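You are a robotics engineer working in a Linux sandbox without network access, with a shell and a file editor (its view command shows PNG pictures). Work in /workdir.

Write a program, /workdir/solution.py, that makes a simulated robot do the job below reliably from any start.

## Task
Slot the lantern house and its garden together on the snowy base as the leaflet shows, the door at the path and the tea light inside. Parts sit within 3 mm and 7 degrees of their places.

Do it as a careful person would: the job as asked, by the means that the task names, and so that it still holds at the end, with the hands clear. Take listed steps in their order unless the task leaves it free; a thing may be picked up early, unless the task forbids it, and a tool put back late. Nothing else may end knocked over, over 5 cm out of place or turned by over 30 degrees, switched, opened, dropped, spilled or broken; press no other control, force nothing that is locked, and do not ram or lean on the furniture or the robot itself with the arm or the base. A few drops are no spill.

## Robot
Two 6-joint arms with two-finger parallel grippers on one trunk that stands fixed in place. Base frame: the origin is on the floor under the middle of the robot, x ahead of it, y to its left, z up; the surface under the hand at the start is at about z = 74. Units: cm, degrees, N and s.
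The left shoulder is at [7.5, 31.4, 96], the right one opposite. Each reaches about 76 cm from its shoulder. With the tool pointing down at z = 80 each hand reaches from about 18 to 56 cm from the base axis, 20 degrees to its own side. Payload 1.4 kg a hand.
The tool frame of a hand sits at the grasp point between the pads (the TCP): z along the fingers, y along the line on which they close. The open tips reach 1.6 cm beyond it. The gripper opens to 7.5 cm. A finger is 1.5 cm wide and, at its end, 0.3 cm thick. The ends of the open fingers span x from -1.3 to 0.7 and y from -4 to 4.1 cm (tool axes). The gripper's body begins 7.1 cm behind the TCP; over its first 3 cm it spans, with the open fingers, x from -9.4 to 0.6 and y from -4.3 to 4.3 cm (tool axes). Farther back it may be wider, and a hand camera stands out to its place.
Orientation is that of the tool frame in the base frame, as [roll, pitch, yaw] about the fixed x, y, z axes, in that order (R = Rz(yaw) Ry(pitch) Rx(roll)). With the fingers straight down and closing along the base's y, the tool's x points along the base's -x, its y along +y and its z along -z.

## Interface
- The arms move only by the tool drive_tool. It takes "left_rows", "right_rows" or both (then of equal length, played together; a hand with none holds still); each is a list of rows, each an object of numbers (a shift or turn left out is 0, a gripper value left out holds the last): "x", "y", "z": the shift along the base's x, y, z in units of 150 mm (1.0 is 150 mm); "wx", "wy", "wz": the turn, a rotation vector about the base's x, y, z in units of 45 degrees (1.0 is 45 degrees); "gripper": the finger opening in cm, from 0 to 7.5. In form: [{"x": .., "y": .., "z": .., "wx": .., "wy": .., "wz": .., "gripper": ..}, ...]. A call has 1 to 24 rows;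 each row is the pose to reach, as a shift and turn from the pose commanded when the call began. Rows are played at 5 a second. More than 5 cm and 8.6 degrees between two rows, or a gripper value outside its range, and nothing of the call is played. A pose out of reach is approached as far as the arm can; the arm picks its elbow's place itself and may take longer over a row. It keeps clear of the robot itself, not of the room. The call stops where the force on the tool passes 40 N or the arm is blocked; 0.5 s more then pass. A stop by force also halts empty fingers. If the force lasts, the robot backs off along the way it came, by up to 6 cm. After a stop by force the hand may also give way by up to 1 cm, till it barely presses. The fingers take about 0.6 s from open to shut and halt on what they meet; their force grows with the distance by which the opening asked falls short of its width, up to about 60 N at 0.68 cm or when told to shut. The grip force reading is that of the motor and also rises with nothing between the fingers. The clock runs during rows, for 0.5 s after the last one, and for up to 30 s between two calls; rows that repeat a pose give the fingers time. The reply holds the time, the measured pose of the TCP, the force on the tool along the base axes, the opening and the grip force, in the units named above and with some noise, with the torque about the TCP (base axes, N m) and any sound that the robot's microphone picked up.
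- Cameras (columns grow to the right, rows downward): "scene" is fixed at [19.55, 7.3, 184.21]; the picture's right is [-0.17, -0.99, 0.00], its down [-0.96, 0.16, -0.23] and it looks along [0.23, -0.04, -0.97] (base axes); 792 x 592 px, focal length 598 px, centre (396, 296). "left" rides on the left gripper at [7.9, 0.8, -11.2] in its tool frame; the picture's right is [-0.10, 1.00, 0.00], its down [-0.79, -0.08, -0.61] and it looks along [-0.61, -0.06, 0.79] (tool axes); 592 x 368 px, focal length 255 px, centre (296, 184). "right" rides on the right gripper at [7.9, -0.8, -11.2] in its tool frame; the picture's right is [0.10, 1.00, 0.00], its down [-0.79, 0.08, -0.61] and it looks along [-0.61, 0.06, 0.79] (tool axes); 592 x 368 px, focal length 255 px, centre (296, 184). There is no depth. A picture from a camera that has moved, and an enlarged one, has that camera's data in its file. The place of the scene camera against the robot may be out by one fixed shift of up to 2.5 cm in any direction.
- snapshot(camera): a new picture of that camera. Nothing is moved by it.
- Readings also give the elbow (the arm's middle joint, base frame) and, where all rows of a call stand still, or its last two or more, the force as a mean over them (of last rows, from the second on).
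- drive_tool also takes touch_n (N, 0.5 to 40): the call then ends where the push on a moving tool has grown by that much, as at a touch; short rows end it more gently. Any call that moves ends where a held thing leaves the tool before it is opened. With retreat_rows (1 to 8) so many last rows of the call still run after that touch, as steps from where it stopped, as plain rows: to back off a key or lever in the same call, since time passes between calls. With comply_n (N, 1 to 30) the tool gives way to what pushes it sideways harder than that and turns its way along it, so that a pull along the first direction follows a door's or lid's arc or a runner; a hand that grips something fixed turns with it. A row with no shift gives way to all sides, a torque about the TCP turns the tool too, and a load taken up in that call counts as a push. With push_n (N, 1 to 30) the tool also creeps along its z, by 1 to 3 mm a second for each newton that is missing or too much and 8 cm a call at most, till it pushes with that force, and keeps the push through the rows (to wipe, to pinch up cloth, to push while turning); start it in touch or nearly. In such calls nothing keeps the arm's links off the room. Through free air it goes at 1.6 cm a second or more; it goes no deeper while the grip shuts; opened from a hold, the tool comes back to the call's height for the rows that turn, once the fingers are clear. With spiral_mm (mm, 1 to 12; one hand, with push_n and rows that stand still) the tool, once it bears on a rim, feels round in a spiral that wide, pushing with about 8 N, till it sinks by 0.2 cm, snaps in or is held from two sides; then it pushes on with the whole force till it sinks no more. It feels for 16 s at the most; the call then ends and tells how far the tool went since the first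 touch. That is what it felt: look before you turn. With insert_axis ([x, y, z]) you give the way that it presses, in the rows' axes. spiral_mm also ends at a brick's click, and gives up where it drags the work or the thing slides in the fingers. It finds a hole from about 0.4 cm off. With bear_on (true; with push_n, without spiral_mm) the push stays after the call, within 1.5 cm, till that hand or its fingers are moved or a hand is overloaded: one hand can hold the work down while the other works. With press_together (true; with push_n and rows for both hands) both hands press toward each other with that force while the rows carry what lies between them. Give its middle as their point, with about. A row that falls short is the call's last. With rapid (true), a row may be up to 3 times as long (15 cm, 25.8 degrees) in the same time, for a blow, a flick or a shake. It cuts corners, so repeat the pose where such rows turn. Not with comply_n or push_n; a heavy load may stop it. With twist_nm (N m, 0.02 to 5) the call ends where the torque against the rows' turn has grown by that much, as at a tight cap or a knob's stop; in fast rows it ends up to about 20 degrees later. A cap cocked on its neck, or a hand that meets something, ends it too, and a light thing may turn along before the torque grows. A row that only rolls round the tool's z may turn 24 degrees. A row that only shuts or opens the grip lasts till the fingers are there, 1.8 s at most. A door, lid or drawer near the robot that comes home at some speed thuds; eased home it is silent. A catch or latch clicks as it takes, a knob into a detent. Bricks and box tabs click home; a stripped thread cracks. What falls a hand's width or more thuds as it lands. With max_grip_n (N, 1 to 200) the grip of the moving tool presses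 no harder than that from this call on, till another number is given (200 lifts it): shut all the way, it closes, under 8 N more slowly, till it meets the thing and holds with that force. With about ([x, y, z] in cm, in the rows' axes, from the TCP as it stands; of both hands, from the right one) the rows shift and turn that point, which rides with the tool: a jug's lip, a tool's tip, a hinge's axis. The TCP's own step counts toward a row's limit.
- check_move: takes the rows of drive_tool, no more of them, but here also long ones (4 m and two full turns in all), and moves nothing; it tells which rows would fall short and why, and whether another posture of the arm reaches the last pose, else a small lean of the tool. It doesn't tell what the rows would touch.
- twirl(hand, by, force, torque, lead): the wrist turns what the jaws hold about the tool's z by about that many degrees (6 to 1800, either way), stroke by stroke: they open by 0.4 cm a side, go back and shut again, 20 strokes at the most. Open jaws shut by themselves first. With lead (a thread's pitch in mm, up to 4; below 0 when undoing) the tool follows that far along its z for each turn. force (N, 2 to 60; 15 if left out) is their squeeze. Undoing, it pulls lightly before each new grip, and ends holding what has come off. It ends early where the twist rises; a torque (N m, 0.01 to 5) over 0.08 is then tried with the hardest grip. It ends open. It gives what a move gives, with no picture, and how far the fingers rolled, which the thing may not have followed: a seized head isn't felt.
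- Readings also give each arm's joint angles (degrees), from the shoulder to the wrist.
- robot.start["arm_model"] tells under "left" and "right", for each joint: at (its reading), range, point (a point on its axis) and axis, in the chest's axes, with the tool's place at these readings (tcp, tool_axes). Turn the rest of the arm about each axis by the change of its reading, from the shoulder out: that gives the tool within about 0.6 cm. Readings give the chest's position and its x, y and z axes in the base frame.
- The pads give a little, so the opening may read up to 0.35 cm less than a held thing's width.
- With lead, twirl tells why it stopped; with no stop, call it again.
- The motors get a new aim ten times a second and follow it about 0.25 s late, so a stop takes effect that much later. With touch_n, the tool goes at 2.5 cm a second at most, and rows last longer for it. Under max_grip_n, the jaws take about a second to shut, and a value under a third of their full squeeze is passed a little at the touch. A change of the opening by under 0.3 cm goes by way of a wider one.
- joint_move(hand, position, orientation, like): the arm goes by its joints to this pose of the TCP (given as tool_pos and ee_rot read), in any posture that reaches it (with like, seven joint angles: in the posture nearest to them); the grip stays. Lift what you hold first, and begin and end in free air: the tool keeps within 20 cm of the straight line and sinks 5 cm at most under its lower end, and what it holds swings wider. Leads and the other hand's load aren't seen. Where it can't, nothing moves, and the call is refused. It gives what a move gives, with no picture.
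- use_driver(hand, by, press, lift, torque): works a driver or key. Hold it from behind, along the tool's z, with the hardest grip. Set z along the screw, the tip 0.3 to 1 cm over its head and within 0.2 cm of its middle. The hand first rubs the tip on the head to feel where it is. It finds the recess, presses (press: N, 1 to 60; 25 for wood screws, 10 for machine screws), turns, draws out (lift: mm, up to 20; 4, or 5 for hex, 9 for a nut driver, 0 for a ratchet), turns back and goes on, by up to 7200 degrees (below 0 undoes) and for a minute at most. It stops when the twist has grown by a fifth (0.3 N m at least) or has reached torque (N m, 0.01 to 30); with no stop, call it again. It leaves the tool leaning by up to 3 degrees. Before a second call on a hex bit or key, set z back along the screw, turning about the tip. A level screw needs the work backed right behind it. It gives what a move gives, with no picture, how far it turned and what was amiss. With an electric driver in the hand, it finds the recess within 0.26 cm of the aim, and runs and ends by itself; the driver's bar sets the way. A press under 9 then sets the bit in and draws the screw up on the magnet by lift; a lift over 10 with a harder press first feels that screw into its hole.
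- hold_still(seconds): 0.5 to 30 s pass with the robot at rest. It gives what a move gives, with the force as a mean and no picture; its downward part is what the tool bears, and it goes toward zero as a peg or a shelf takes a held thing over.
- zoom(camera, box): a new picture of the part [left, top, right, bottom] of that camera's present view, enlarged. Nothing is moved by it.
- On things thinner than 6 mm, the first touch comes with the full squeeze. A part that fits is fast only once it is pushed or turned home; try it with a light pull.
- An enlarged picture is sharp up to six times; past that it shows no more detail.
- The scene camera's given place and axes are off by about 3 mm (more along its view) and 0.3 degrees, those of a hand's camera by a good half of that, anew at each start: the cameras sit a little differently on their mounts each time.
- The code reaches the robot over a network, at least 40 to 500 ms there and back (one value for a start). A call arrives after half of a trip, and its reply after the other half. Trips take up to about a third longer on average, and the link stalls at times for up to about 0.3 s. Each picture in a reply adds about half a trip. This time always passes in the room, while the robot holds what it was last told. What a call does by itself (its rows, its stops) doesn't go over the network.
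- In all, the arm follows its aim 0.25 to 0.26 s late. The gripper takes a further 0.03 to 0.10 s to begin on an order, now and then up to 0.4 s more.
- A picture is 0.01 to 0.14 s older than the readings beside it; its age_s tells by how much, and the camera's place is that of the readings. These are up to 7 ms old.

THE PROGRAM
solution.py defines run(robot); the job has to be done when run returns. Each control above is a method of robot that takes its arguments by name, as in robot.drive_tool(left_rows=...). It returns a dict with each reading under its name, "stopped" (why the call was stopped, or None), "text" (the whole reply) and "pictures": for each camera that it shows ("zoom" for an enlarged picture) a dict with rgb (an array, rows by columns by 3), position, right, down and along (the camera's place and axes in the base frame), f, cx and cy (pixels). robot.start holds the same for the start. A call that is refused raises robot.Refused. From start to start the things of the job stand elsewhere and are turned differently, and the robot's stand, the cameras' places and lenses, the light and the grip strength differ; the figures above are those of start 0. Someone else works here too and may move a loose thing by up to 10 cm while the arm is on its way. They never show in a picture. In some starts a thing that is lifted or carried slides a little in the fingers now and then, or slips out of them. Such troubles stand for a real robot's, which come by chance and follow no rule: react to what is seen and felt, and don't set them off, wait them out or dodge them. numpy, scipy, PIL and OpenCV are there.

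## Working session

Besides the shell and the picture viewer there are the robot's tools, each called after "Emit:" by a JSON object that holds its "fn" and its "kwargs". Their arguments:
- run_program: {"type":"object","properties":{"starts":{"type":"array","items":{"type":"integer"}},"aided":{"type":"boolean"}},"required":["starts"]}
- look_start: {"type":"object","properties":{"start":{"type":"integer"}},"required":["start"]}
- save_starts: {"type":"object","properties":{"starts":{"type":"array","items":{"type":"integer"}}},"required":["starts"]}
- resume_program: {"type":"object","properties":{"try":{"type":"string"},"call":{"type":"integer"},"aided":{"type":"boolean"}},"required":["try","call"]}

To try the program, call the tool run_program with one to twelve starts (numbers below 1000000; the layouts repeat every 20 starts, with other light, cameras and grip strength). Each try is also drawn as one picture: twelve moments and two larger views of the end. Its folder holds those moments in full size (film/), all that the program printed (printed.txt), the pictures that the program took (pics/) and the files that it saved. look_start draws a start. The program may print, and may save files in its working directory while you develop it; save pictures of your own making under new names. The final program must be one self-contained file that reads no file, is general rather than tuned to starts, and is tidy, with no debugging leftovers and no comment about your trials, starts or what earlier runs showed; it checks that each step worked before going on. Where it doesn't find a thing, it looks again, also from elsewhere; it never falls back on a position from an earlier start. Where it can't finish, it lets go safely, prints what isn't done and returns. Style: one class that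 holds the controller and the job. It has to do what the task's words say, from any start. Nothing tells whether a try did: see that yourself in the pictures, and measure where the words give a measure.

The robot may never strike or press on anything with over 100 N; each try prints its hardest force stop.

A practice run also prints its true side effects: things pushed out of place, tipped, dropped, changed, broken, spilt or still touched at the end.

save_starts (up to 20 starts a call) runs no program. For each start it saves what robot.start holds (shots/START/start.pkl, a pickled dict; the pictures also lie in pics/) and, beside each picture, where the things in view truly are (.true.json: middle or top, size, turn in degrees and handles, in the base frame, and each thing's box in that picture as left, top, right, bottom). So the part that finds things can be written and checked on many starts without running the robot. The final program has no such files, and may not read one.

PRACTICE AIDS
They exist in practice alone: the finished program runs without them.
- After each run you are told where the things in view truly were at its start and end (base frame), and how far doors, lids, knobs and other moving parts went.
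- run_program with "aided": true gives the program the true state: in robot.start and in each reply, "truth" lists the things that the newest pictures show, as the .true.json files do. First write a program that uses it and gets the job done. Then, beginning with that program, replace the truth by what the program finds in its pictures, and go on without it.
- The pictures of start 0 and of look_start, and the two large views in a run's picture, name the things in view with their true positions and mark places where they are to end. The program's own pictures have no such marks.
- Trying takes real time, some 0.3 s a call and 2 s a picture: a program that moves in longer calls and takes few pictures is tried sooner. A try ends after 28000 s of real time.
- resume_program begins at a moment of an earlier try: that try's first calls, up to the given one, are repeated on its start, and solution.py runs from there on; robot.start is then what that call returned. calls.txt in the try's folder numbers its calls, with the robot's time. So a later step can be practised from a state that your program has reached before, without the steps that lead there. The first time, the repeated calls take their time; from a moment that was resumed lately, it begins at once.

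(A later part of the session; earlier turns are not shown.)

```bash
cd /workdir; cat src/f_handling.py src/g_run.py
```

```text
    # ---- planning

    def reach_cost(self, arm, poses, rise):
        """What it costs to reach these poses and to rise from them, by the joints' limits and the hand's tilt."""
        joints = self.joints_for(arm, np.stack([poses, raised(poses, rise)]))
        margin, stretch = joint_margin(joints).min(0), np.maximum(44 - joints[..., 2].min(0), 0) / 2
        tilt = ((180 - tilt_of(poses)) / 42) ** 2 * np.where(poses[..., 2, 0] > 0, 2, 1)
        return np.where(margin > 3, 10 / np.maximum(margin, 3) + stretch + tilt, NO_WAY)

    def reach_costs(self, poses, rise):
        return np.array([self.reach_cost(arm, poses, rise) for arm in self.arms])

    def surroundings(self, item):
        return [other for other in self.landmarks() + [self.leaflet, self.trunk] if other is not item]

    def room_cost(self, poses, opening, others):
        """What it costs to have an open hand at these poses, by how near it comes to the others."""
        body, *fingers = self.hand_bodies(self.arms[0], poses, opening)
        wide, gap = self.room([body], others), self.room(fingers, others)
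        cost = 6 * np.maximum(1.3 - wide, 0) ** 2 + 2 * np.maximum(1 - gap, 0) ** 2
        return np.where(np.minimum(wide, gap) > 0.1, cost, NO_WAY)

    def with_room(self, item, costs, poses, openings, enough=40):
        """Adds the cost of the room to each arm's costs, from the cheapest on till enough are possible."""
        least, room = costs.min(0).ravel(), np.full(costs[0].size, NO_WAY)
        poses, openings = poses.reshape(-1, 4, 4), np.broadcast_to(openings, costs[0].shape).ravel()
        rank = least.reshape(-1, costs.shape[-1]).argsort(0).argsort(0).ravel()
        order = np.argsort(least + 2 * rank)[:min((least < NO_WAY).sum(), 800)]
        for first in range(0, len(order), 80):
            some = order[first:first + 80]
            room[some] = self.room_cost(poses[some], openings[some], self.surroundings(item))
            if (room < NO_WAY).sum() >= enough:
                break
        return costs + room.reshape(costs[0].shape)

    def holds_at(self, item, grasps, pose):
        """The grasps, with what each costs each arm where the item lies at this pose."""
        picks = raised(pose @ grasps.pose, 0.25 * grasps.low)
        return grasps, self.with_room(item, grasps.cost + self.reach_costs(picks, 3), picks, grasps.opening, 200)

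    def holds_now(self, item, grasps):
        holder = self.holder(item)
        if holder is None:
            return self.holds_at(item, grasps, world(item))
        return (np.rec.array([(inv(item.pose), holder.width, holder.width + LET_GO, 0, False)], GRASP),
                np.array([[0.0 if arm is holder else NO_WAY] for arm in self.arms]))

    def seat_costs(self, step, grasps, costs, enough=40):
        """The step's goals, and the cost of reaching them for each arm, goal and grasp."""
        goals = world(self.frames[step.on]) @ step.seats
        puts = goals[:, None] @ grasps.pose
        costs = costs[..., None, :] + self.reach_costs(puts, step.entry + 1.5)
        return goals, self.with_room(self.parts[step.name], costs, puts, grasps.width + LET_GO, enough)

    def onward_costs(self, step, grasps):
        """What the step costs each arm once it holds the part with each of the grasps."""
        return self.seat_costs(step, grasps, grasps.cost, 200)[1].min(1)

    def plan(self, step, holds):
        """The cheapest way to do the step with one of these holds; it costs NO_WAY or more if there is none."""
        goals, costs = self.seat_costs(step, *holds)
        hand, goal, grasp = np.unravel_index(costs.argmin(), costs.shape)
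        return Record(cost=costs.min(), step=step, arm=self.arms[hand], grasp=holds[0][grasp], goal=goals[goal])

    def free_spots(self, item, keep_clear=NO_POINTS):
        """Level places on the board or the table with room round them, the handiest first."""
        spots = np.mgrid[-27:16:3, -45:40:3, :1].reshape(3, -1).T.astype(float)
        radius = norm(np.sort(item.shape.size)[1:]) / 2
        taken = np.vstack([apply(world(other), other.shape.skin) for other in self.found() if other is not item]
                          + [RACK_POINTS, keep_clear])
        room = KDTree(taken[:, :2]).query(spots[:, :2])[0] - radius
        level = abs((abs(spots[:, :2]) - BOARD_HALF).max(1)) > radius
        ahead = apply(inv(self.trunk.pose), spots)
        good = (room > 1.5) & level & ~self.over_base(spots) & (ahead[:, 0] > 21 + radius)
        good &= inside(spots, SAFE_GROUND, radius) & self.on_table(spots)
        order = np.argsort(norm(ahead[:, :2] - (34, 0), axis=1) / 6 - np.minimum(room, 5))
        return spots[order[good[order]], :2]

    def cheapest_at(self, poses, grasps, costs):
        """For each pose of an item, the least cost of reaching it with one of the grasps that the costs allow."""
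        totals = [np.full(len(poses), NO_WAY)]
        for arm, own in zip(self.arms, costs):
            for grasp in cheapest(own, 60):
                hands = poses @ grasps.pose[grasp]
                sunk = lowest(self.hand_bodies(arm, hands, grasps.opening[grasp])) < ground(poses[:, :3, 3])
                totals.append(own[grasp] + self.reach_cost(arm, hands, 3) + NO_WAY * sunk)
        return np.min(totals, 0)

    def plan_halt(self, item, holds, onward=None, keep_clear=NO_POINTS):
        """A way to set the item down in its rack or at a free spot, from which the onward step can be done."""
        if item.flat:
            return self.plan(step(item.name, item.rack, ALONG, 0.8, on='board'), holds)
        leans = not item.parent and apart(world(item), settled(item))[1] > 12
        poses = np.array([lying(item, spot, yaw, rest) for spot in self.free_spots(item, keep_clear)[:60:2]
                          for rest in item.rests + [item.pose] * int(leans) for yaw in range(0, 360, 30)]).reshape(-1, 4, 4)
        costs, best = self.cheapest_at(poses, *holds), Record(cost=NO_WAY)
        if onward:
            costs += self.cheapest_at(poses, item.grasps, self.onward_costs(onward, item.grasps))
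        for count, index in enumerate(cheapest(costs, 300)):
            if costs[index] + count / 20 >= best.cost:
                break
            way = self.plan(step(item.name, poses[index], [0], 0.2, on='board'), holds)
            if onward and way.cost < best.cost:
                way.cost += self.plan(onward, self.holds_at(item, item.grasps, way.goal)).cost
            best = cheaper(best, way)
        return best

    def plan_halts(self, item, holds):
        """A way to stand the item upright at a free spot, or to a halt from which that can be done."""
        places = [lying(item, spot, 0, item.rests[0]) for spot in self.free_spots(item)[:40:4]]
        if not places:
            return Record(cost=NO_WAY)
        stand = step(item.name, np.array(places), ALL_ROUND[::2], 0.2, on='board')
        way = self.plan(stand, holds) if tilt_of(world(item)) > 45 else Record(cost=NO_WAY)
        return way if way.cost < NO_WAY else self.plan_halt(item, holds, stand)

    def meeting_cost(self, arm, poses):
        """What it costs to have the hand here and to back off; the camera should have the board in view."""
        costs = np.maximum(self.reach_cost(arm, poses, 0), self.reach_cost(arm, poses @ shift(z=-6), 0))
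        return costs + 6 * np.maximum((poses @ arm.camera.pose)[..., 2, 2] + 0.7, 0)

    def plan_handover(self, item, holds, takes, onward):
        """A way to pass the item to the other hand, for which each of the takes has these onward costs."""
        places = apply(self.trunk.pose, RANDOM.uniform(*MEETING_PLACE, (2500, 3)))
        turns = Rotation.from_quat(RANDOM.normal(size=(len(places), 4))).as_rotvec(degrees=True)
        poses, best = from_vector(np.c_[places, turns]) @ shift(*-item.shape.centre), Record(cost=NO_WAY)
        others, backs = self.surroundings(item), shift(z=np.array([0, -2.5, -6]))
        poses = poses[self.room([(item.shape, poses)], others) > 2.5]
        for giver, giving, taking in zip(self.arms, holds[1], onward[::-1]):
            some = cheapest(taking, 60)
            if not len(some) or giving.min() >= NO_WAY:
                continue
            taking, some = taking[some] + self.meeting_cost(self.other(giver), poses[:, None] @ takes.pose[some]), takes[some]
            for index in cheapest(giving, 12):
                give = holds[0][index]
                costs = taking + giving[index] + self.meeting_cost(giver, poses @ give.pose)[:, None]
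                costs += self.passing_cost(give, some)
                for pose, take in zip(*np.unravel_index(cheapest(costs.ravel(), 20), costs.shape)):
                    hands = poses[pose] @ np.concatenate([give.pose @ backs, some.pose[take] @ backs])
                    if costs[pose, take] < best.cost and self.room(self.hand_bodies(giver, hands, 7.5), others).min() > 1.5:
                        best = Record(cost=costs[pose, take], step=None, arm=giver, grasp=give, goal=poses[pose], take=some[take])
        return best

    def passing_cost(self, give, takes):
        """What it costs to bring one hand to each of the takes while the other holds on, and to take that one away."""
        aloft, arm, gaps = shift(z=100), self.arms[0], []
        for out, back in ((0, 0), (0, 2.5), (0, 6), (2.5, 0)):
            giver = [thing('hand', *body) for body in self.hand_bodies(arm, aloft @ give.pose @ shift(z=-out), give.width + 0.5)]
            gaps.append(self.room(self.hand_bodies(arm, aloft @ takes.pose @ shift(z=-back), takes.width + WIDE), giver))
        gap = np.min(gaps, 0)
        return np.where(gap > 0.3, 3 * np.maximum(1.5 - gap, 0) ** 2, NO_WAY)

    def plan_route(self, goal):
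        """The way to do a step, or else the first leg of a way round, by halts or by the other hand."""
        item = self.parts[goal.name]
        for grasps in (item.grasps, item.all_grasps):
            holds = self.holds_now(item, grasps)
            way = self.plan(goal, holds)
            if way.cost > (20 if item.flat else 8) and not in_rack(item):
                way = cheaper(way, self.plan_halt(item, holds, goal))
            if not item.flat and way.cost >= NO_WAY:
                way = self.plan_halts(item, holds)
            if way.cost < NO_WAY:
                return way
        way = self.plan_handover(item, holds, item.grasps, self.onward_costs(goal, item.grasps))
        if way.cost >= NO_WAY:
            spare = item.all_grasps[~item.all_grasps.low]
            way = self.plan_handover(item, holds, spare, spare.cost + RANDOM.uniform(0, 4, (2, len(spare))))
        return way

    def rehearse(self, pose):
        """The cost of the whole building with the base at this pose, and the things that it would shut in."""
        before, total, shut_in = [(item, item.pose, item.parent) for item in self.parts.values()], 0, []
        self.base.pose = pose
        for each in STEPS:
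            item = self.parts[each.name]
            holds = self.holds_now(item, item.grasps)
            cost = self.plan(each, holds).cost
            if cost > 8 and not item.flat:
                shut_in += [item] * bool(holds[1].min() >= NO_WAY)
                cost = min(cost, self.onward_costs(each, item.grasps).min() + 4)
            total += min(cost, 30)
            item.pose, item.parent = each.seats[0], self.frames[each.on]
        for item, pose, parent in before:
            item.pose, item.parent = pose, parent
        return total, shut_in

    def base_costs(self, poses):
        """How hard the building is to reach with the base at each of these poses."""
        total = np.zeros(len(poses))
        for each in STEPS[1:]:
            item, costs = self.parts[each.name], []
            seats = (poses if each.on == 'base' else poses @ ROOF_SEAT)[:, None] @ each.seats
            for arm in self.arms:
                picks = item.grasps.cost + (self.reach_cost(arm, item.pose @ item.grasps.pose, 3) if item.flat else 0)
                some = np.argsort(picks)[:10]
                puts = self.reach_cost(arm, seats[:, :, None] @ item.grasps.pose[some], each.entry + 1.5)
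                costs.append((puts + picks[some]).min((1, 2)))
            total += np.minimum(np.min(costs, 0), 30)
        return total

    def sweeps(self, path, points):
        """Whether the base comes too near to the points along this path."""
        gaps = (abs(apply(inv(path), points)[..., :2]) - self.base.shape.high[:2]).max(2).min(1)
        return gaps.min() < min(1.0, gaps[0] - 0.05) or gaps[-1] < 1.0

    def plan_asides(self, items, path):
        """Ways to move the items clear of the base along this path."""
        swept = np.vstack([apply(path, self.base.shape.skin * grow).reshape(-1, 3) for grow in (1, (1.25, 1.35, 1))])
        return [self.plan_halt(item, self.holds_now(item, item.all_grasps), keep_clear=swept) for item in items]

    def plan_base(self):
        """Where the base is best built on, how to carry it there, and how to move things out of the way first."""
        grid = np.mgrid[-8:5:2, -6:5:2, 0:360:15].reshape(3, -1)
        goals = planar(grid[0], grid[1], BASE_HEIGHT, grid[2])
        slots = apply(goals, [(x, y, 0) for x, y, _ in SLOTS.values()])
        ahead = apply(inv(self.trunk.pose) @ goals, self.base.shape.corners)[..., 0].min(1)
        goals = goals[(abs(slots[..., 0]).max(1) < BOARD_HALF[0] - 1) & (ahead > 22)]
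        distance, angle = apart(self.base.pose, goals)
        efforts, (limit, shut_in), trials = 2 + distance / 15 + angle / 120, self.rehearse(self.base.pose), 0
        best, grasps = Record(arm=None, path=self.base.pose[None], asides=[], shut_in=shut_in), self.base.grasps
        fixed = np.vstack([RACK_POINTS] + [corners_of(item) for item in self.found() if in_rack(item)])
        for guess, effort, goal in sorted(zip(self.base_costs(goals) + efforts, efforts, goals), key=lambda trial: trial[0]):
            if guess >= limit or trials >= (8 if limit < 40 else 20):
                break
            path = between(self.base.pose, goal, np.linspace(0, 1, 13))
            if self.sweeps(path, fixed):
                continue
            blocking = [item for item in self.loose_things() if item is not self.base and self.sweeps(path, corners_of(item))]
            reach = (grasps.cost + self.reach_costs(path[:, None] @ grasps.pose, 3).max(1)) / 2 + 3 * len(blocking) + effort
            if guess + reach.min() - effort >= limit:
                continue
            (cost, shut_in), trials = self.rehearse(goal), trials + 1
            for hand, index in zip(*np.unravel_index(cheapest(reach.ravel(), 20), reach.shape)):
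                hands, others = path @ grasps.pose[index], self.surroundings(self.base)
                if cost + reach[hand, index] < limit and self.room_cost(hands, grasps.opening[index], others).max() < NO_WAY:
                    asides = self.plan_asides(blocking, path)
                    if all(aside.cost < NO_WAY for aside in asides):
                        limit = cost + reach[hand, index]
                        best = Record(arm=self.arms[hand], grasp=grasps[index], path=path, asides=asides, shut_in=shut_in)
                    break
        best.asides += [aside for aside in self.plan_asides(best.shut_in, best.path) if aside.cost < NO_WAY]
        return best

    # ---- handling

    def settle(self, arm, goal):
        """Makes up for the hand's miss of a pose. It arrives from above, so the joints rub as in the descent to come."""
        start = self.aim(arm)
        aim = tidy(goal @ inv(arm.tool.pose) @ start)
        way = [between(start, raised(aim, 0.7), row_shares(start, raised(aim, 0.7), 1.0, 3)), raised(aim, [0.7, 0.35, 0])]
        self.play(arm, self.within_limits(arm, np.concatenate(way)))

    def feel_to(self, arm, goal, step=0.4):
        """Shifts the hand to the goal's place unless it touches something. Returns the distance left."""
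        for _ in range(3):
            before = arm.tool.pose[:3, 3]
            stopped = self.move(arm, shift(*(goal[:3, 3] - before)) @ self.aim(arm), step, touch_n=TOUCH)
            left, moved = norm(arm.tool.pose[:3, 3] - [goal[:3, 3], before], axis=1)
            if left < 0.15 or stopped and moved < 0.15:
                break
        return left

    def touch_down(self, arm, depth):
        self.move(arm, raised(self.aim(arm), -depth), 0.2, touch_n=TOUCH)

    def rise(self, arm, height):
        self.move(arm, raised(self.aim(arm), height), 0.6)

    def grip(self, arm, item, grasp):
        """Brings the open fingers round the item, which may be in the other hand, and closes them on it."""
        giver, pick = self.holder(item), world(item) @ grasp.pose
        up = np.array([0, 0, 1]) - pick[2, 1] * pick[:3, 1]
        back = -pick[:3, 2] if giver or norm(up) < 0.7 else up / norm(up)
        height = ((corners_of(item) - apply(pick, [(0, 0, FINGERTIP)])) @ back).max() + 0.8
        opening, firmness = grasp.width + WIDE if giver else grasp.opening, FULL_FORCE if item is self.base else GRIP_FORCE

        def over(distance):
            return shift(*back * distance) @ world(item) @ grasp.pose

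        shun(item, grasp)  # till it has worked
        self.travel(arm, over(height + 5), alone=not giver)
        self.set_fingers(arm, opening)
        self.check(arm, [item], corners_of(item))
        self.travel(arm, over(height + 1), alone=not giver)
        self.move(arm, over(height))
        for _ in range(4):
            self.check(arm, [item], corners_of(item) if item is not self.base else apply(over(0), 3 * AROUND))
            miss = to_vector(inv(over(height)) @ arm.tool.pose)
            if abs(miss[1]) < 0.07 and norm(miss[:3]) < 0.2 and norm(miss[3:]) < 1.2:
                break
            self.settle(arm, over(height))
        if self.feel_to(arm, over(0)) < np.clip(0.4 * height - 0.3, 0.35, 0.7):
            if grasp.low:
                self.touch_down(arm, 0.5)
            self.look(arm, [item], apply(over(0), 3 * AROUND))
            self.set_fingers(arm, 0, firmness)
            if max(grasp.width - 0.45, 0.1) < arm.gap < grasp.width + 0.2:
                pads = shift(z=1.2)
                slide = to_vector(inv(arm.tool.pose @ pads) @ over(0) @ pads) * [1, 0, 1, 0, 1, 0]
                item.pose, item.parent = tidy(pads @ from_vector(slide) @ inv(pads) @ inv(grasp.pose)), arm.tool
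                arm.load, arm.width, arm.origin = item, grasp.width, arm.tool.pose
                shun(item, grasp, -3)
                return
            self.set_fingers(arm, opening)
        self.move(arm, over(height))
        item.lead = 0.0
        raise InterruptedError(f'the fingers missed the {item.name}')

    def take(self, arm, item, grasp):
        lift = 1.0 + (STEP_OF[item.name].entry if self.over_base(middle(item)[None])[0] else 1.0)
        self.grip(arm, item, grasp)
        if self.feel_to(arm, raised(arm.tool.pose, lift), 0.3) > 0.6:
            self.let_go(arm, None)
            shun(item, grasp)
            raise InterruptedError(f'the {item.name} did not come free')

    def let_go(self, arm, parent):
        item, arm.load = arm.load, None
        item.parent, item.pose = parent, tidy(inv(world(parent)) @ world(item) if parent else world(item))
        self.set_fingers(arm, arm.width + LET_GO)
        self.rise(arm, max(corners_of(item)[:, 2].max() + 1.2 - apply(arm.tool.pose, [(0, 0, FINGERTIP)])[0, 2], 1.0))

    def hand_over(self, way):
        giver, taker, item = way.arm, self.other(way.arm), way.arm.load
        self.travel(giver, way.goal @ inv(item.pose))
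        self.check(giver, [item], corners_of(item))
        self.grip(taker, item, way.take)
        giver.load = None
        self.set_fingers(giver, giver.width + LET_GO)
        self.move(giver, self.aim(giver) @ shift(z=-6), 0.6)
        self.park(giver)

    def put(self, way):
        """Lines the held part up over its seat, lowers it home and lets it go."""
        arm, item, step, on = way.arm, way.arm.load, way.step, self.frames[way.step.on]
        seat, height, watcher = inv(world(on)) @ way.goal, step.entry + 0.45, self.other(arm)
        names = () if on is self.board else dict.fromkeys(('base', step.on, *step.supports))
        supports = [self.parts[name] for name in names]

        def over(level, offset=(0, 0)):
            return raised(world(on) @ seat @ shift(*offset), level) @ inv(item.pose)

        def scene():
            return np.vstack([corners_of(item), apply(world(on) @ seat, item.shape.corners)])

        self.travel(arm, over(height + 6))
        self.check(arm, supports + [item], scene())
        self.travel(arm, over(height + 1.5))
        self.watch(watcher, item, raised(world(on) @ seat, height / 2))
        for offset in FUMBLES:
            self.move(arm, over(height + 0.5))
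            for _ in range(5):
                self.check(arm, supports, scene())
                self.look(watcher, [item], scene())
                miss = to_vector(inv(over(height, offset) @ item.pose) @ world(item))
                if norm(miss[:2]) < 0.06 and abs(miss[2]) < 0.2 and norm(miss[3:]) < 1.0:
                    break
                self.settle(arm, over(height, offset))
            if self.feel_to(arm, over(0.25, offset)) < 0.2:
                self.feel_to(arm, over(-step.press, offset), 0.12)
            if arm.tool.pose[2, 3] - over(0)[2, 3] < np.clip(step.entry - 0.25, 0.3, 0.75):
                item.pose = inv(arm.tool.pose) @ world(on) @ seat
                self.let_go(arm, None if on is self.board else on)
                if on is self.board and not in_rack(item):
                    item.pose = settled(item)
                self.look(arm, supports + [item], corners_of(item))
                self.look(watcher, [item], corners_of(item))
                return
            self.rise(arm, over(height)[2, 3] - arm.tool.pose[2, 3])
        raise InterruptedError(f'the {item.name} did not go in')

    def deliver(self, item, way):
        if not way.arm.load:
            self.take(way.arm, item, way.grasp)
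        if way.step:
            self.put(way)
        else:
            self.hand_over(way)

    def carry_base(self, way):
        arm = way.arm
        self.grip(arm, self.base, way.grasp)
        start = world(self.base)
        self.rise(arm, 0.9)
        path = between(start, way.path[-1], row_shares(start, way.path[-1], 0.8, 3))
        self.play(arm, self.within_limits(arm, path @ inv(start) @ self.aim(arm)))
        self.touch_down(arm, 1.2)
        self.let_go(arm, None)
        self.level_base()
        self.rise(arm, 5)
        self.check(arm, [self.base], corners_of(self.base))

    def put_back(self, arm):
        """Lowers what the hand holds where it was taken, till it rests."""
        self.travel(arm, raised(arm.origin, 3))
        self.touch_down(arm, lowest(self.moving_bodies(arm, arm.tool.pose[None]))[0] - TABLE_Z)
        self.let_go(arm, None)

    # ---- the job

    def undone(self):
        return [each for each in STEPS if self.parts[each.name].parent is not self.frames[each.on]]

    def place_base(self):
        """Moves one thing out of the base's way, or the base to where both hands can work on it, if that is needed."""
        way = self.plan_base()
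        if way.asides:
            self.deliver(self.parts[way.asides[0].step.name], way.asides[0])
        elif way.arm:
            self.carry_base(way)
        else:
            self.base_placed = True

    def advance(self):
        """One leg of the work: with what a hand holds, or else with the base, or else with the next part."""
        held, undone = [STEP_OF[arm.load.name] for arm in self.arms if arm.load], self.undone()
        step, placing = (held + undone)[0], not (self.base_placed or held) and len(undone) == len(STEPS)
        item = self.parts[step.name]
        for needed in self.parts.values() if placing else (self.base, self.frames[step.on], item):
            if not needed.known:
                raise InterruptedError(f'the {needed.name} was not found')
        if placing:
            self.place_base()
            return
        way = self.plan_route(step) if step is undone[0] else self.plan_halt(item, self.holds_now(item, item.grasps))
        if way.cost >= NO_WAY:
            if not self.holder(item):
                lose(item)
            raise InterruptedError(f'no hand can bring the {item.name} to its place')
        self.deliver(item, way)
        if way.step is step:
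            item.placings += 1
            for each in STEPS:
                if each.name in (step.name, step.on):
                    self.review(each)

    def build(self):
        """Does the steps in their order. After any trouble, and at the end, it looks round before it goes on."""
        self.get_ready()
        tries, outlooks = Counter(), 4
        while outlooks or self.undone():
            tries[len(self.undone())] += 1
            if max(tries.values()) > PATIENCE:
                raise InterruptedError('there was no headway')
            try:
                if outlooks:
                    self.survey(outlooks)
                    outlooks = 0
                else:
                    self.advance()
                    outlooks = 0 if self.undone() else 4
            except InterruptedError as trouble:
                print(f'{trouble}; looking round')
                outlooks = max(outlooks, 2)

    def finish(self):
        """Sets down what a hand still holds, and takes both hands clear."""
        for arm in sorted(self.arms, key=lambda each: not each.load):
            try:
                if arm.load:
                    self.put_back(arm)
                self.park(arm)
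            except (InterruptedError, self.robot.Refused) as trouble:
                print(trouble)


def run(robot):
    builder = Builder(robot)
    try:
        builder.build()
    except (InterruptedError, robot.Refused) as trouble:
        print(f'Stopping: {trouble}')
    builder.finish()
    undone = [each.name for each in builder.undone()]
    print('Not in place: ' + ', '.join(undone) if undone else 'The lantern house and its garden are built.')
```

```bash
cd /workdir; cat src/d_job.py; cat dev/hooks.py
```

```text
# -------------------------------------------------------------------------------------- the job

GRASP = np.dtype([('pose', float, (4, 4)), ('width', float), ('opening', float), ('cost', float), ('low', bool)])
TILTS = (-10, 0, 10, 20, 30, 40, 47)
ALONG, ACROSS, ALL_ROUND = (0, 180), (90, -90), range(0, 360, 15)
UPRIGHT, FLAT = np.eye(4), turn('x', 90)
FOUND, FITS, MISFITS, SURE_LEAD, TIGHT = 0.65, 0.55, 0.3, 12, 0.6


def grasps(spots, headings, tilts, width, slack, frame=UPRIGHT, low=False):
    """Tool poses in a part's axes, for spots of the fingertips in the frame, each with a cost.
    In a low grasp the fingertips go on down to what lies under them."""
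    return [(frame @ hand_pose(x, y, z, heading, tilt) @ shift(z=-FINGERTIP), width, min(width + slack, 7.5), cost, low)
            for x, y, z, cost in spots for heading in headings for tilt in tilts]


def low_grasps(frame, headings, tilts, width, slack, cost=0.0):
    """With the fingertips' lowest corners just over the frame's origin."""
    return [grasp for heading in headings for tilt in tilts
            for spot in [(0.38 * np.sign(tilt), 0, 0.16 + 0.6 * abs(np.sin(np.radians(tilt))), cost)]
            for grasp in grasps([spot], [0], [tilt], width, slack, frame @ turn('z', heading), True)]


def plate_grasps(z, *offsets):
    return grasps([(0, 0, z, 0)] + [(side * x, 0, z, 0.5 * x) for x in offsets for side in (1, -1)], ALONG, TILTS, PLY, 1.4)


def pointed_grasps():
    """The fingers must pass beside the other half, or else hold the tip alone."""
    beside = [grasps([(side * (0.98 + 1.6 * np.tan(np.radians(tilt))), 0, 5.0, 0)], [heading], [tilt], PLY, 1.4)
              for side, heading in zip((1, -1), ALONG) for tilt in (0, 10)]
    tip = [grasps([(0, 0, 7.0 + 0.25 * np.sin(np.radians(tilt)), 1)], ALONG, [tilt], PLY, 1.4) for tilt in TILTS[1:]]
    return sum(beside + tip, [])


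def rim_grasps(frame, points, angles):
    """By the faces of a plate that lies in the frame's x and z and has these points, from several sides."""
    rows = []
    for side, offset in product(frame @ turn('y', np.array(angles)), (-0.3, 0, 0.3)):
        x, _, z = apply(inv(side), points).T
        across = x.min() + (0.5 + offset) * np.ptp(x)
        rows += grasps([(across, 0, z[abs(x - across) < 0.6].max() - 1.6, 1 + abs(offset))], ALONG, [0], PLY, 1.4, side)
    return rows


def edge_grasps(*spans, slack=1.2):
    """By the edges of a plate that lies. A span is its middle (x, z), its angle from upright, its width and a cost."""
    return [grasp for x, z, angle, width, cost in spans for side in ((1, -1) if x else (1,))
            for frame in [inv(FLAT) @ planar(side * x, -z, -PLY / 2, side * angle)]
            for grasp in low_grasps(frame, ALONG, (-20, 0, 20, 38, 55), width, slack, cost)]


def light_grasps(tilts):
    """The fingertips stay above the ring."""
    return [grasp for tilt in tilts for sin in [np.sin(np.radians(tilt))]
            for grasp in grasps([(0, 0, 0.7 + 0.45 * abs(sin), 0)], [0], [tilt], 3.6, 2.2, shift(0.4 * sin))]


def chimney_grasps(tilts, sink=0.0):
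    return [grasp for headings, width, cost in ((ALONG, 2.6, 0), (ACROSS, 2.2, 0.5)) for heading in headings for tilt in tilts
            for x in [sink * np.sign(tilt)]
            for grasp in grasps([(x, 0, 2.3, cost), (x, 0, 3.35, cost + 1)], [0], [tilt], width, 1.8, turn('z', heading))]


def turned(rows, yaws):
    return [(turn('z', yaw) @ pose, *rest) for yaw in yaws for pose, *rest in rows]


def part(name, model, colours, usual, rescues, rests, rock=3.0, turns=range(0, 360, 30), twin=None):
    """A thing to be fitted, with its usual grasps and more for when it has fallen. It lies in one of the rests,
    turned any way and rocked by about so many degrees. Turned by its twin angle it looks nearly the same;
    its lead tells how sure its turn is."""
    item = thing(name, model)
    more = usual + [(pose, width, opening, cost + 2, low) for pose, width, opening, cost, low in rescues]
    tight = [(pose, width, width + TIGHT, cost + 4, low) for pose, width, opening, cost, low in more if opening > width + TIGHT]
    item.grasps, item.all_grasps = np.rec.array(usual, GRASP), np.rec.array(more + tight, GRASP)
    item.colours, item.rests, item.rock, item.turns, item.twin, item.lead = colours, rests, rock, turns, twin, 0.0
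    item.known = item.seen = item.flat = name in RACKS
    item.placings = 0
    item.rack = item.pose = planar(*RACKS[name][:2], 0, RACKS[name][2]) if item.flat else np.eye(4)
    return item


def in_rack(item):
    return item.flat and not item.parent and tilt_of(item.pose) < 20 and norm((item.pose - item.rack)[:3, 3]) < 2


def unsure(item):
    return item.twin and not item.parent and item.lead < SURE_LEAD


def missing(item):
    return item.share < MISFITS and item.amount > 30


def doubles(item, other):
    """Whether two things of one colour would be in the same place."""
    parallel = abs(world(item)[:3, 1] @ world(other)[:3, 1]) > 0.9
    return parallel and item.colours == other.colours and norm(middle(item) - middle(other)) < 2


def lose(item):
    """Gives up what is known of the item's place, but for a hint where to look."""
    item.pose, item.parent, item.known, item.lead = world(item), None, False, 0.0


def shun(item, grasp, price=3):
    """Makes a grasp, and those like it, dearer."""
    for rows in (item.grasps, item.all_grasps):
        distance, angle = apart(grasp.pose, rows.pose)
        rows.cost += price * np.exp(-(distance / 1.5) ** 2 - (angle / 25) ** 2)


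def make_plates():
    """A gable that lies is too wide for the jaws, so one fingertip goes into a slot of it."""
    wall = [RED], plate_grasps(4.6, 1.5), edge_grasps(
        (0, 3.3, 0, 6.6, 0), (1.6, 3.3, 0, 6.6, 0.3), (3.1, 3.8, 0, 5.6, 0.6), (4.3, 3.8, 0, 5.6, 1), (0, 0.22, 90, 4.8, 2))
    kinds = {'door wall': (wall_shape(True), *wall), 'window wall': (wall_shape(False), *wall),
             'gable': (gable_shape(), [BEIGE], plate_grasps(7.0), edge_grasps((0.855, 1.5, 90, 6.62, 0), slack=0.42)),
             'tabbed half': (tabbed_tree_shape(), [GREEN], plate_grasps(5.7),
                             edge_grasps((0, 1.15, 90, 4.8, 0), (0, 3.4, 90, 3.8, 0.5), (0, 5.6, 90, 2.8, 1), (0, 0.22, 90, 2.4, 2))),
             'pointed half': (pointed_tree_shape(), [GREEN], pointed_grasps(),
                              edge_grasps((0, 0.15, 90, 4.8, 0.5), (0, 2.4, 90, 3.8, 0), (0, 4.6, 90, 2.8, 1))),
             'snowman': (snowman_shape(), [WHITE, RED, BLACK],
                         plate_grasps(4.3) + grasps([(0, 0, 5.65, 3)], ACROSS, TILTS, 1.2, 1.4),
                         edge_grasps((0, 2.05, 90, 3.0, 0), (0, 3.2, 0, 6.4, 1), (0, 4.15, 90, 2.1, 1))),
             'fence': (fence_shape(), [TAN], plate_grasps(2.2, 1.2) + grasps([(0, 0, 2.2, 3)], ACROSS, TILTS, 6.68, 1.4),
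                       edge_grasps((0, 2.2, 90, 6.68, 0), (1.8, 1.95, 0, 3.9, 0.5), (0, 0.22, 90, 4.4, 2)))}
    return [part(name, model, colours, usual, edges + rim_grasps(UPRIGHT, model.skin, ALL_ROUND[::2]), [FLAT, UPRIGHT], 6)
            for name in RACKS for key, (model, colours, usual, edges) in kinds.items() if name.endswith(key)]


def make_parts():
    crest = [(-0.3, 0, 5.4, 0), (-1.7, 0, 5.4, 0.5), (-3.2, 0, 5.4, 1.5), (3.7, 0, 5.4, 3)]
    crest = (grasps(crest, ALONG, TILTS, PLY, 1.8) + grasps([(-1.6, 0, 5.6, 3)], ACROSS, TILTS, 5.1, 1.6)
             + grasps([(3.73, 0, 5.6, 4)], ACROSS, TILTS, 1.34, 1.4))
    eave = shift(0, 3.65, 1.15) @ turn('x', 45)
    slopes = turned(rim_grasps(eave, apply(eave, np.mgrid[-4.7:4.8:0.47, :1, -1.45:1.5:0.58].reshape(3, -1).T), range(90, 271, 30)), ALONG)
    slants = chimney_grasps((-105, -90, -75, -60, -50, -44, 52, 62, 75, 90, 105, 120), 0.5)
    return make_plates() + [
        part('base', base_shape(), [WHITE], low_grasps(shift(y=RING_Y), ALL_ROUND, TILTS[1:], 4.3, 2.0), [], [UPRIGHT], 0, twin=180),
        part('roof', roof_shape(), [BROWN], crest, slopes, [UPRIGHT], 4, twin=180),
        part('chimney', chimney_shape(), [RED], chimney_grasps(TILTS) + slants,
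             chimney_grasps((-140, 140, 180)) + chimney_grasps((-40, 40, 47, 52), -0.5),
             [UPRIGHT, turn('x', 88.5), turn('y', 88.5)], twin=90),
        part('tea light', light_shape(), [WHITE], turned(light_grasps((-35, -20, *TILTS, 60, 72)), ALL_ROUND),
             turned(light_grasps((-120, -60, 100, 135, 170)), ALL_ROUND), [UPRIGHT], 10, [0])]


def step(name, seat, turns, entry, supports=(), on='base', press=0.3, tolerance=0.42):
    """A part's seat, the turns that leave it the same, and the height over it at which the joint begins.
    The hand aims that much past the seat to press it home; it is in place if seen within the tolerance."""
    seats = (seat[..., None, :, :] @ turn('z', np.array(turns))).reshape(-1, 4, 4)
    return Record(name=name, seats=seats, entry=entry, supports=supports, on=on, press=press, tolerance=tolerance)


def slot(name):
    return shift(*SLOTS[name][:2], -1)


WALLS, GABLES = ('door wall', 'window wall'), ('first gable', 'second gable')
ROOF_SEAT = shift(0, RING_Y, 9.2 - ROOF_INSIDE)
STEPS = [step('tea light', shift(y=RING_Y), ALL_ROUND, 0.5),
         step('door wall', slot('door wall'), ALONG, 1.0),
         step('window wall', slot('window wall'), ALONG, 1.0),
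         step('first gable', shift(-3.6, RING_Y), ACROSS, 5.6, WALLS),
         step('second gable', shift(3.6, RING_Y), ACROSS, 5.6, WALLS),
         step('roof', ROOF_SEAT, [0], 1.5, GABLES, press=-0.1, tolerance=0.16),
         step('chimney', shift(CHIMNEY_X, 0, ROOF_RIDGE - 1.03), ALONG, 1.85, on='roof', press=0.1),
         step('first tabbed half', slot('left'), ALONG, 1.0),
         step('second tabbed half', slot('right'), ALONG, 1.0),
         step('first pointed half', raised(slot('left'), 1), ACROSS, 6.8, ['first tabbed half']),
         step('second pointed half', raised(slot('right'), 1), ACROSS, 6.8, ['second tabbed half']),
         step('snowman', slot('snowman'), [0], 1.0),
         step('fence', slot('fence'), ALONG, 1.0)]
STEP_OF = {each.name: each for each in STEPS}

# ---- dev hooks
import time, pickle, json, os, traceback
np.set_printoptions(precision=2,suppress=True,linewidth=220)
TRUTH={}
class Tap:
    def __init__(s,r): s.r=r; s.start=r.start; s.Refused=r.Refused; s.n=0; s.pics=0; s.note(r.start)
    def note(s,rep):
        if rep.get('truth'):
            seen={}
            for t in rep['truth']: seen.setdefault(t['name'],[]).append(t)
            TRUTH.update(seen)
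        if 'clock' in rep: s.clock=rep['clock']
    def __getattr__(s,k):
        f=getattr(s.r,k)
        def g(**kw):
            rep=f(**kw); s.n+=1; s.pics+=k in('snapshot','zoom'); s.note(rep)
            if k=='drive_tool':
                extra=[l for l in rep['text'].split('\n') if l.strip() and not l.startswith(('left_','right_','chest','clock')) and 'joints allow' not in l]
                if extra: log('   !',' | '.join(extra).replace('; the commanded pose is now the measured one','')[:150])
            return rep
        return g
LOG=open('log.txt','w'); T0=time.time(); TAP=None
import builtins
def log(*a): builtins.print('%4.0f c%d'%(time.time()-T0,TAP.n if TAP else 0),*a,file=LOG,flush=True)
def overlay(view,things,wanted,k=1,spacing=5):
    s=edge_samples(view,things,wanted,spacing)
    im=cv2.resize(np.clip(view.rgb,0,255).astype(np.uint8),None,fx=k,fy=k,interpolation=cv2.INTER_CUBIC)
    if len(s.owner):
        off,mer=edge_peaks(view,s,4); good=((mer>0.25)&(abs(off)<1+np.hypot(.7,.012*view.f/s.depth)[:,None])).any(1)
        for p,g in zip(s.pixels,good): cv2.circle(im,tuple(int(v) for v in np.round((p*k-0.5)*16)),14,(0,255,0) if g else (255,0,255),-1,cv2.LINE_AA,4)
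    return im
def dump(b,views,tag,extra=()):
    th=b.things()+[e for e in extra if not e.known]; want=[t for t in th if t is not b.trunk and 'hand' not in t.name]
    im=np.hstack([overlay(v,th,want,1.5) for v in views])
    cv2.imwrite('o%03d_%s.jpg'%(TAP.n,tag.replace(' ','_')),im[...,::-1],[1,88])
def state(b,views,tag):
    d={k:v for k,v in vars(b).items() if k not in('robot','reply')}; d['reply']={k:v for k,v in b.reply.items() if k not in('pictures',)}
    vs=[Record(camera=v.camera,f=v.f,centre=v.centre,rgb=v.rgb.astype(np.uint8)) for v in views]
    import gzip; pickle.dump((d,vs,dict(TRUTH)),gzip.open('s%03d_%s.pk'%(TAP.n,tag.replace(' ','_')),'wb',1))
def pack(b):
    nm=lambda p:None if p is None else p.name
    return dict(placed=getattr(b,'base_placed',None),errors=b.errors.copy(),doubt=b.doubt.copy(),leaflet=(b.leaflet.pose,b.leaflet.share,b.leaflet.amount),
        arms=[dict(skew=a.skew,command=a.command,read=a.read,mount=a.mount,cam=a.camera.pose,load=nm(a.load),origin=getattr(a,'origin',None),width=a.width,parked=a.parked) for a in b.arms],
        parts={n:dict(pose=i.pose,parent=nm(i.parent),known=i.known,seen=getattr(i,'seen',i.known or i.flat),lead=i.lead,share=i.share,amount=i.amount) for n,i in b.parts.items()})
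def unpack(st,robot,reply):
    b=Builder.__new__(Builder)
    fake=Record(start=dict(reply,pictures={h:dict(position=[0,0,0],right=[1,0,0],down=[0,1,0],along=[0,0,1]) for h in SIDE}))
    Builder.__init__(b,fake); b.robot=robot; b.errors,b.doubt=st['errors'],st['doubt']; b.leaflet.pose,b.leaflet.share,b.leaflet.amount=st['leaflet']
    frames={**b.frames,**{a.tool.name:a.tool for a in b.arms},None:None}
    for a,d in zip(b.arms,st['arms']):
        a.command,a.read,a.mount,a.camera.pose,a.load,a.width,a.parked=d['command'],d['read'],d['mount'],d['cam'],frames[d['load']],d['width'],d['parked']
    for n,d in st['parts'].items():
        i=b.parts[n]; i.pose,i.parent,i.known,i.lead,i.share,i.amount=d['pose'],frames[d['parent']],d['known'],d['lead'],d['share'],d['amount']
        i.seen=d.get('seen',i.known or i.flat)
    b.base_placed=st['placed'] if st.get('placed') is not None else b.parts['tea light'].parent is not None
    for a,d in zip(b.arms,st['arms']): a.origin=d.get('origin'); a.skew=d.get('skew',np.eye(4))
    b.update_arms(); return b
def read_look(f):
    import gzip
    pre,reply,read,vs,tr,board=pickle.load(gzip.open(f)); d,hand,loose,points=pickle.loads(pre)
    if 'trunk' in d: d=pack(Record(**d))
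    return d,hand,loose,points,reply,read,vs,tr,board
def resume(robot,f):
    global TAP,B
    d,hand,loose,points,reply,read,vs,tr,board=read_look('/workdir/runs/'+f)
    TRUTH.update(tr); BOARD.update(board); TAP=Tap(robot); TAP.n=int(f[-6:-3])-len(vs); B=unpack(d,TAP,reply)
    arm=[a for a in B.arms if a.hand==hand][0]; B.look(arm,[B.parts[n] for n in loose],points); return B,arm
def shot(arm,tag,zoom=None):
    p=TAP.snapshot(camera=arm.hand)['pictures'][arm.hand]
    if zoom is not None: p=TAP.zoom(camera=arm.hand,box=zoom)['pictures']['zoom']
    cv2.imwrite('x%03d_%s.png'%(TAP.n,tag),np.asarray(p['rgb'])[...,::-1])
KEY={'base':'snowy base','tea light':'battery tea light','roof':'folded roof','fence':'picket fence','gable':'gable wall','tabbed half':'tabbed tree half','pointed half':'pointed tree half','leaflet':'lantern house leaflet'}
BOARD={}
def truth_frame(robot):
    tr=robot.start.get('truth')
    if not tr: return
    g=lambda n:[t for t in tr if n in t['name']]
    if g('door') and len(g('gable'))==2:
        d=np.array(g('door')[0]['centre'][:2]); m=np.mean([t['centre'][:2] for t in g('gable')],0); v=d-m; yaw=np.degrees(np.arctan2(v[1],v[0])-np.arctan2(40.6,-3))
        BOARD['pose']=planar(*(d+m)/2,74.9,yaw)@shift(10.5,-1.2); return
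    if not g('board'): return
    b=g('board')[0]; yaw=b['yaw']+90
    if g('door') and len(g('gable'))==2:
        v=np.array(g('door')[0]['centre'][:2])-np.mean([t['centre'][:2] for t in g('gable')],0); yaw=np.degrees(np.arctan2(v[1],v[0])-np.arctan2(40.6,-3))
    BOARD['pose']=planar(*b['centre'][:2],74.9,yaw)
def versus(item):
    if not BOARD: return ''
    n=item.name.replace('first ','').replace('second ',''); L=TRUTH.get(KEY.get(n,n),[])
    if not L: return 'no truth'
    c=middle(item); P=apply(inv(BOARD['pose']),[t['centre'] for t in L]); i=norm(P-c,axis=1).argmin(); t=L[i]
    return 'err %s yaw %.1f/%.1f tilt %.1f/%s'%(c-P[i],yaw_of(world(item)),wrap(t['yaw']-yaw_of(BOARD['pose'])),tilt_of(world(item)),t['tilt'])
def patch(name,after):
    f=getattr(Builder,name)
    def g(self,*a,**k):
        t=time.time(); r=f(self,*a,**k); after(self,r,time.time()-t,*a,**k); return r
    setattr(Builder,name,g)
_look=Builder.look; VIEWS=[]
patch('picture',lambda s,r,t,*a:VIEWS.__setitem__(slice(None),[r])); patch('close_up',lambda s,r,t,*a:VIEWS.append(r))
def look(self,arm,loose,points=None):
    t=time.time(); p=arm.tool.pose.copy(); before=[world(i) for i in loose]
    if SAVE: pre=pickle.dumps((pack(self),arm.hand,[i.name for i in loose],points))
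    r=_look(self,arm,loose,points)
    log('  look',arm.hand,r is not None,to_vector(inv(p)@arm.tool.pose),'board %.2f/%d'%(self.board.share,self.board.amount))
    for i,w in zip(loose,before):
        if i.amount>5: log('      ',i.name,'%.2f/%d'%(i.share,i.amount),to_vector(inv(w)@world(i)),versus(i))
    if SAVE:
        import gzip; pickle.dump((pre,{k:v for k,v in self.reply.items() if k!='pictures'},arm.read,[dict(f=v.f,cx=v.centre[0],cy=v.centre[1],rgb=cv2.imencode('.png',v.rgb.astype(np.uint8),[16,1])[1]) for v in VIEWS],dict(TRUTH),BOARD),gzip.open('l%03d.pk'%TAP.n,'wb',1))
    return r
Builder.look=look
_rec=recognise
def recognise(views,clues,things,item,poses,rise,rock):
    t=time.time()
    r=_rec(views,clues,things,item,poses,rise,rock); log('  recognise',item.name,len(views),middle(item),'%.2f/%d sure %.2f'%(item.share,item.amount,r),versus(item),'%.1fs'%(time.time()-t)); return r
_tw=compare_twin
def compare_twin(view,things,item):
    _tw(view,things,item); log('  twin',item.name,'lead %.0f %.2f/%d'%(item.lead,item.share,item.amount),versus(item))
patch('fit_camera',lambda s,r,t,arm:log('camera',arm.hand,to_vector(arm.camera.pose@inv(arm.mount)),np.array([f.share for f in arm.fingers])))
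SAVE=True
import builtins
def print(*a,**k):
    builtins.print(*a,**k)
    if LOG is not sys.stdout: log('NOTE',*a)
import sys
def before(name,first):
    f=getattr(Builder,name)
    def g(self,*a,**k): first(self,*a,**k); return f(self,*a,**k)
    setattr(Builder,name,g)
gv=lambda g:to_vector(g.pose@shift(z=FINGERTIP)@FINGERS_DOWN)
before('deliver',lambda s,item,w:log('STEP',item.name,w.step.on if w.step else 'HANDOVER',w.arm.hand,'%.1f'%w.cost,gv(w.grasp),'w %.1f'%w.grasp.width,*(() if w.step and w.step.on!='board' else (to_vector(w.goal),)),*(() if w.step else (gv(w.take),))))
before('carry_base',lambda s,w:log('STEP base',w.arm.hand,to_vector(w.path[0]),to_vector(w.path[-1])))
before('settle',lambda s,arm,goal:log('  hover',to_vector(inv(goal)@arm.tool.pose)))
before('survey',lambda s,*a:log('SURVEY',*a))
patch('feel_to',lambda s,r,t,arm,goal,*a:log('  feel left %.2f'%r,'F',s.reply[arm.hand+'_force']))
patch('set_fingers',lambda s,r,t,arm,o,*a:o==0 and log('  closed gap %.2f'%arm.gap))
patch('plan_route',lambda s,r,t,st:(t>5 or r.cost>=NO_WAY) and log('  route',st.name,'%.1f'%r.cost,'%.0fs'%t))
def _rv(s,r,t,st):
    it=s.parts[st.name]; d=to_vector(inv(world(s.frames[st.on])@st.seats)@world(it))
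    log('  released',st.name,d[norm(d,axis=1).argmin()],'%.2f/%d'%(it.share,it.amount),'SITS' if it.parent else 'not seated')
patch('review',_rv)
def _init(s,r,t,robot):
    global B; B=s
patch('__init__',_init)
_run=run
def run(robot):
    global TAP
    truth_frame(robot); TAP=Tap(robot)
    try: _run(TAP)
    except Exception: log(traceback.format_exc()); print('EXC')
    final(B)
def go_on(b,outlooks=0):
    b.get_ready=lambda:None
    if not outlooks:
        sv=b.survey
        def once(*a): b.survey=sv
        b.survey=once
    try: b.build()
    except InterruptedError as e: print('Stopping',e)
    b.finish(); print('undone',[e.name for e in b.undone()]); final(b)
def final(b):
    B0=TRUTH.get('snowy base')
    if not B0: return
    P=planar(*B0[0]['centre'][:2],B0[0]['centre'][2]+0.9,B0[0]['yaw'])
    for st in STEPS:
        it=b.parts[st.name]; n=st.name.replace('first ','').replace('second ',''); L=TRUTH.get(KEY.get(n,n),[])
        seat=(ROOF_SEAT if st.on=='roof' else np.eye(4))@st.seats[0]; c=apply(seat,[(it.shape.low+it.shape.high)/2])[0]
        if not L: continue
        Q=apply(inv(P),[t['centre'] for t in L])-c; i=norm(Q,axis=1).argmin()
        log('FINAL',st.name,Q[i],'yaw %.0f tilt %s'%(wrap(L[i]['yaw']-B0[0]['yaw']-yaw_of(seat)),L[i]['tilt']))
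```

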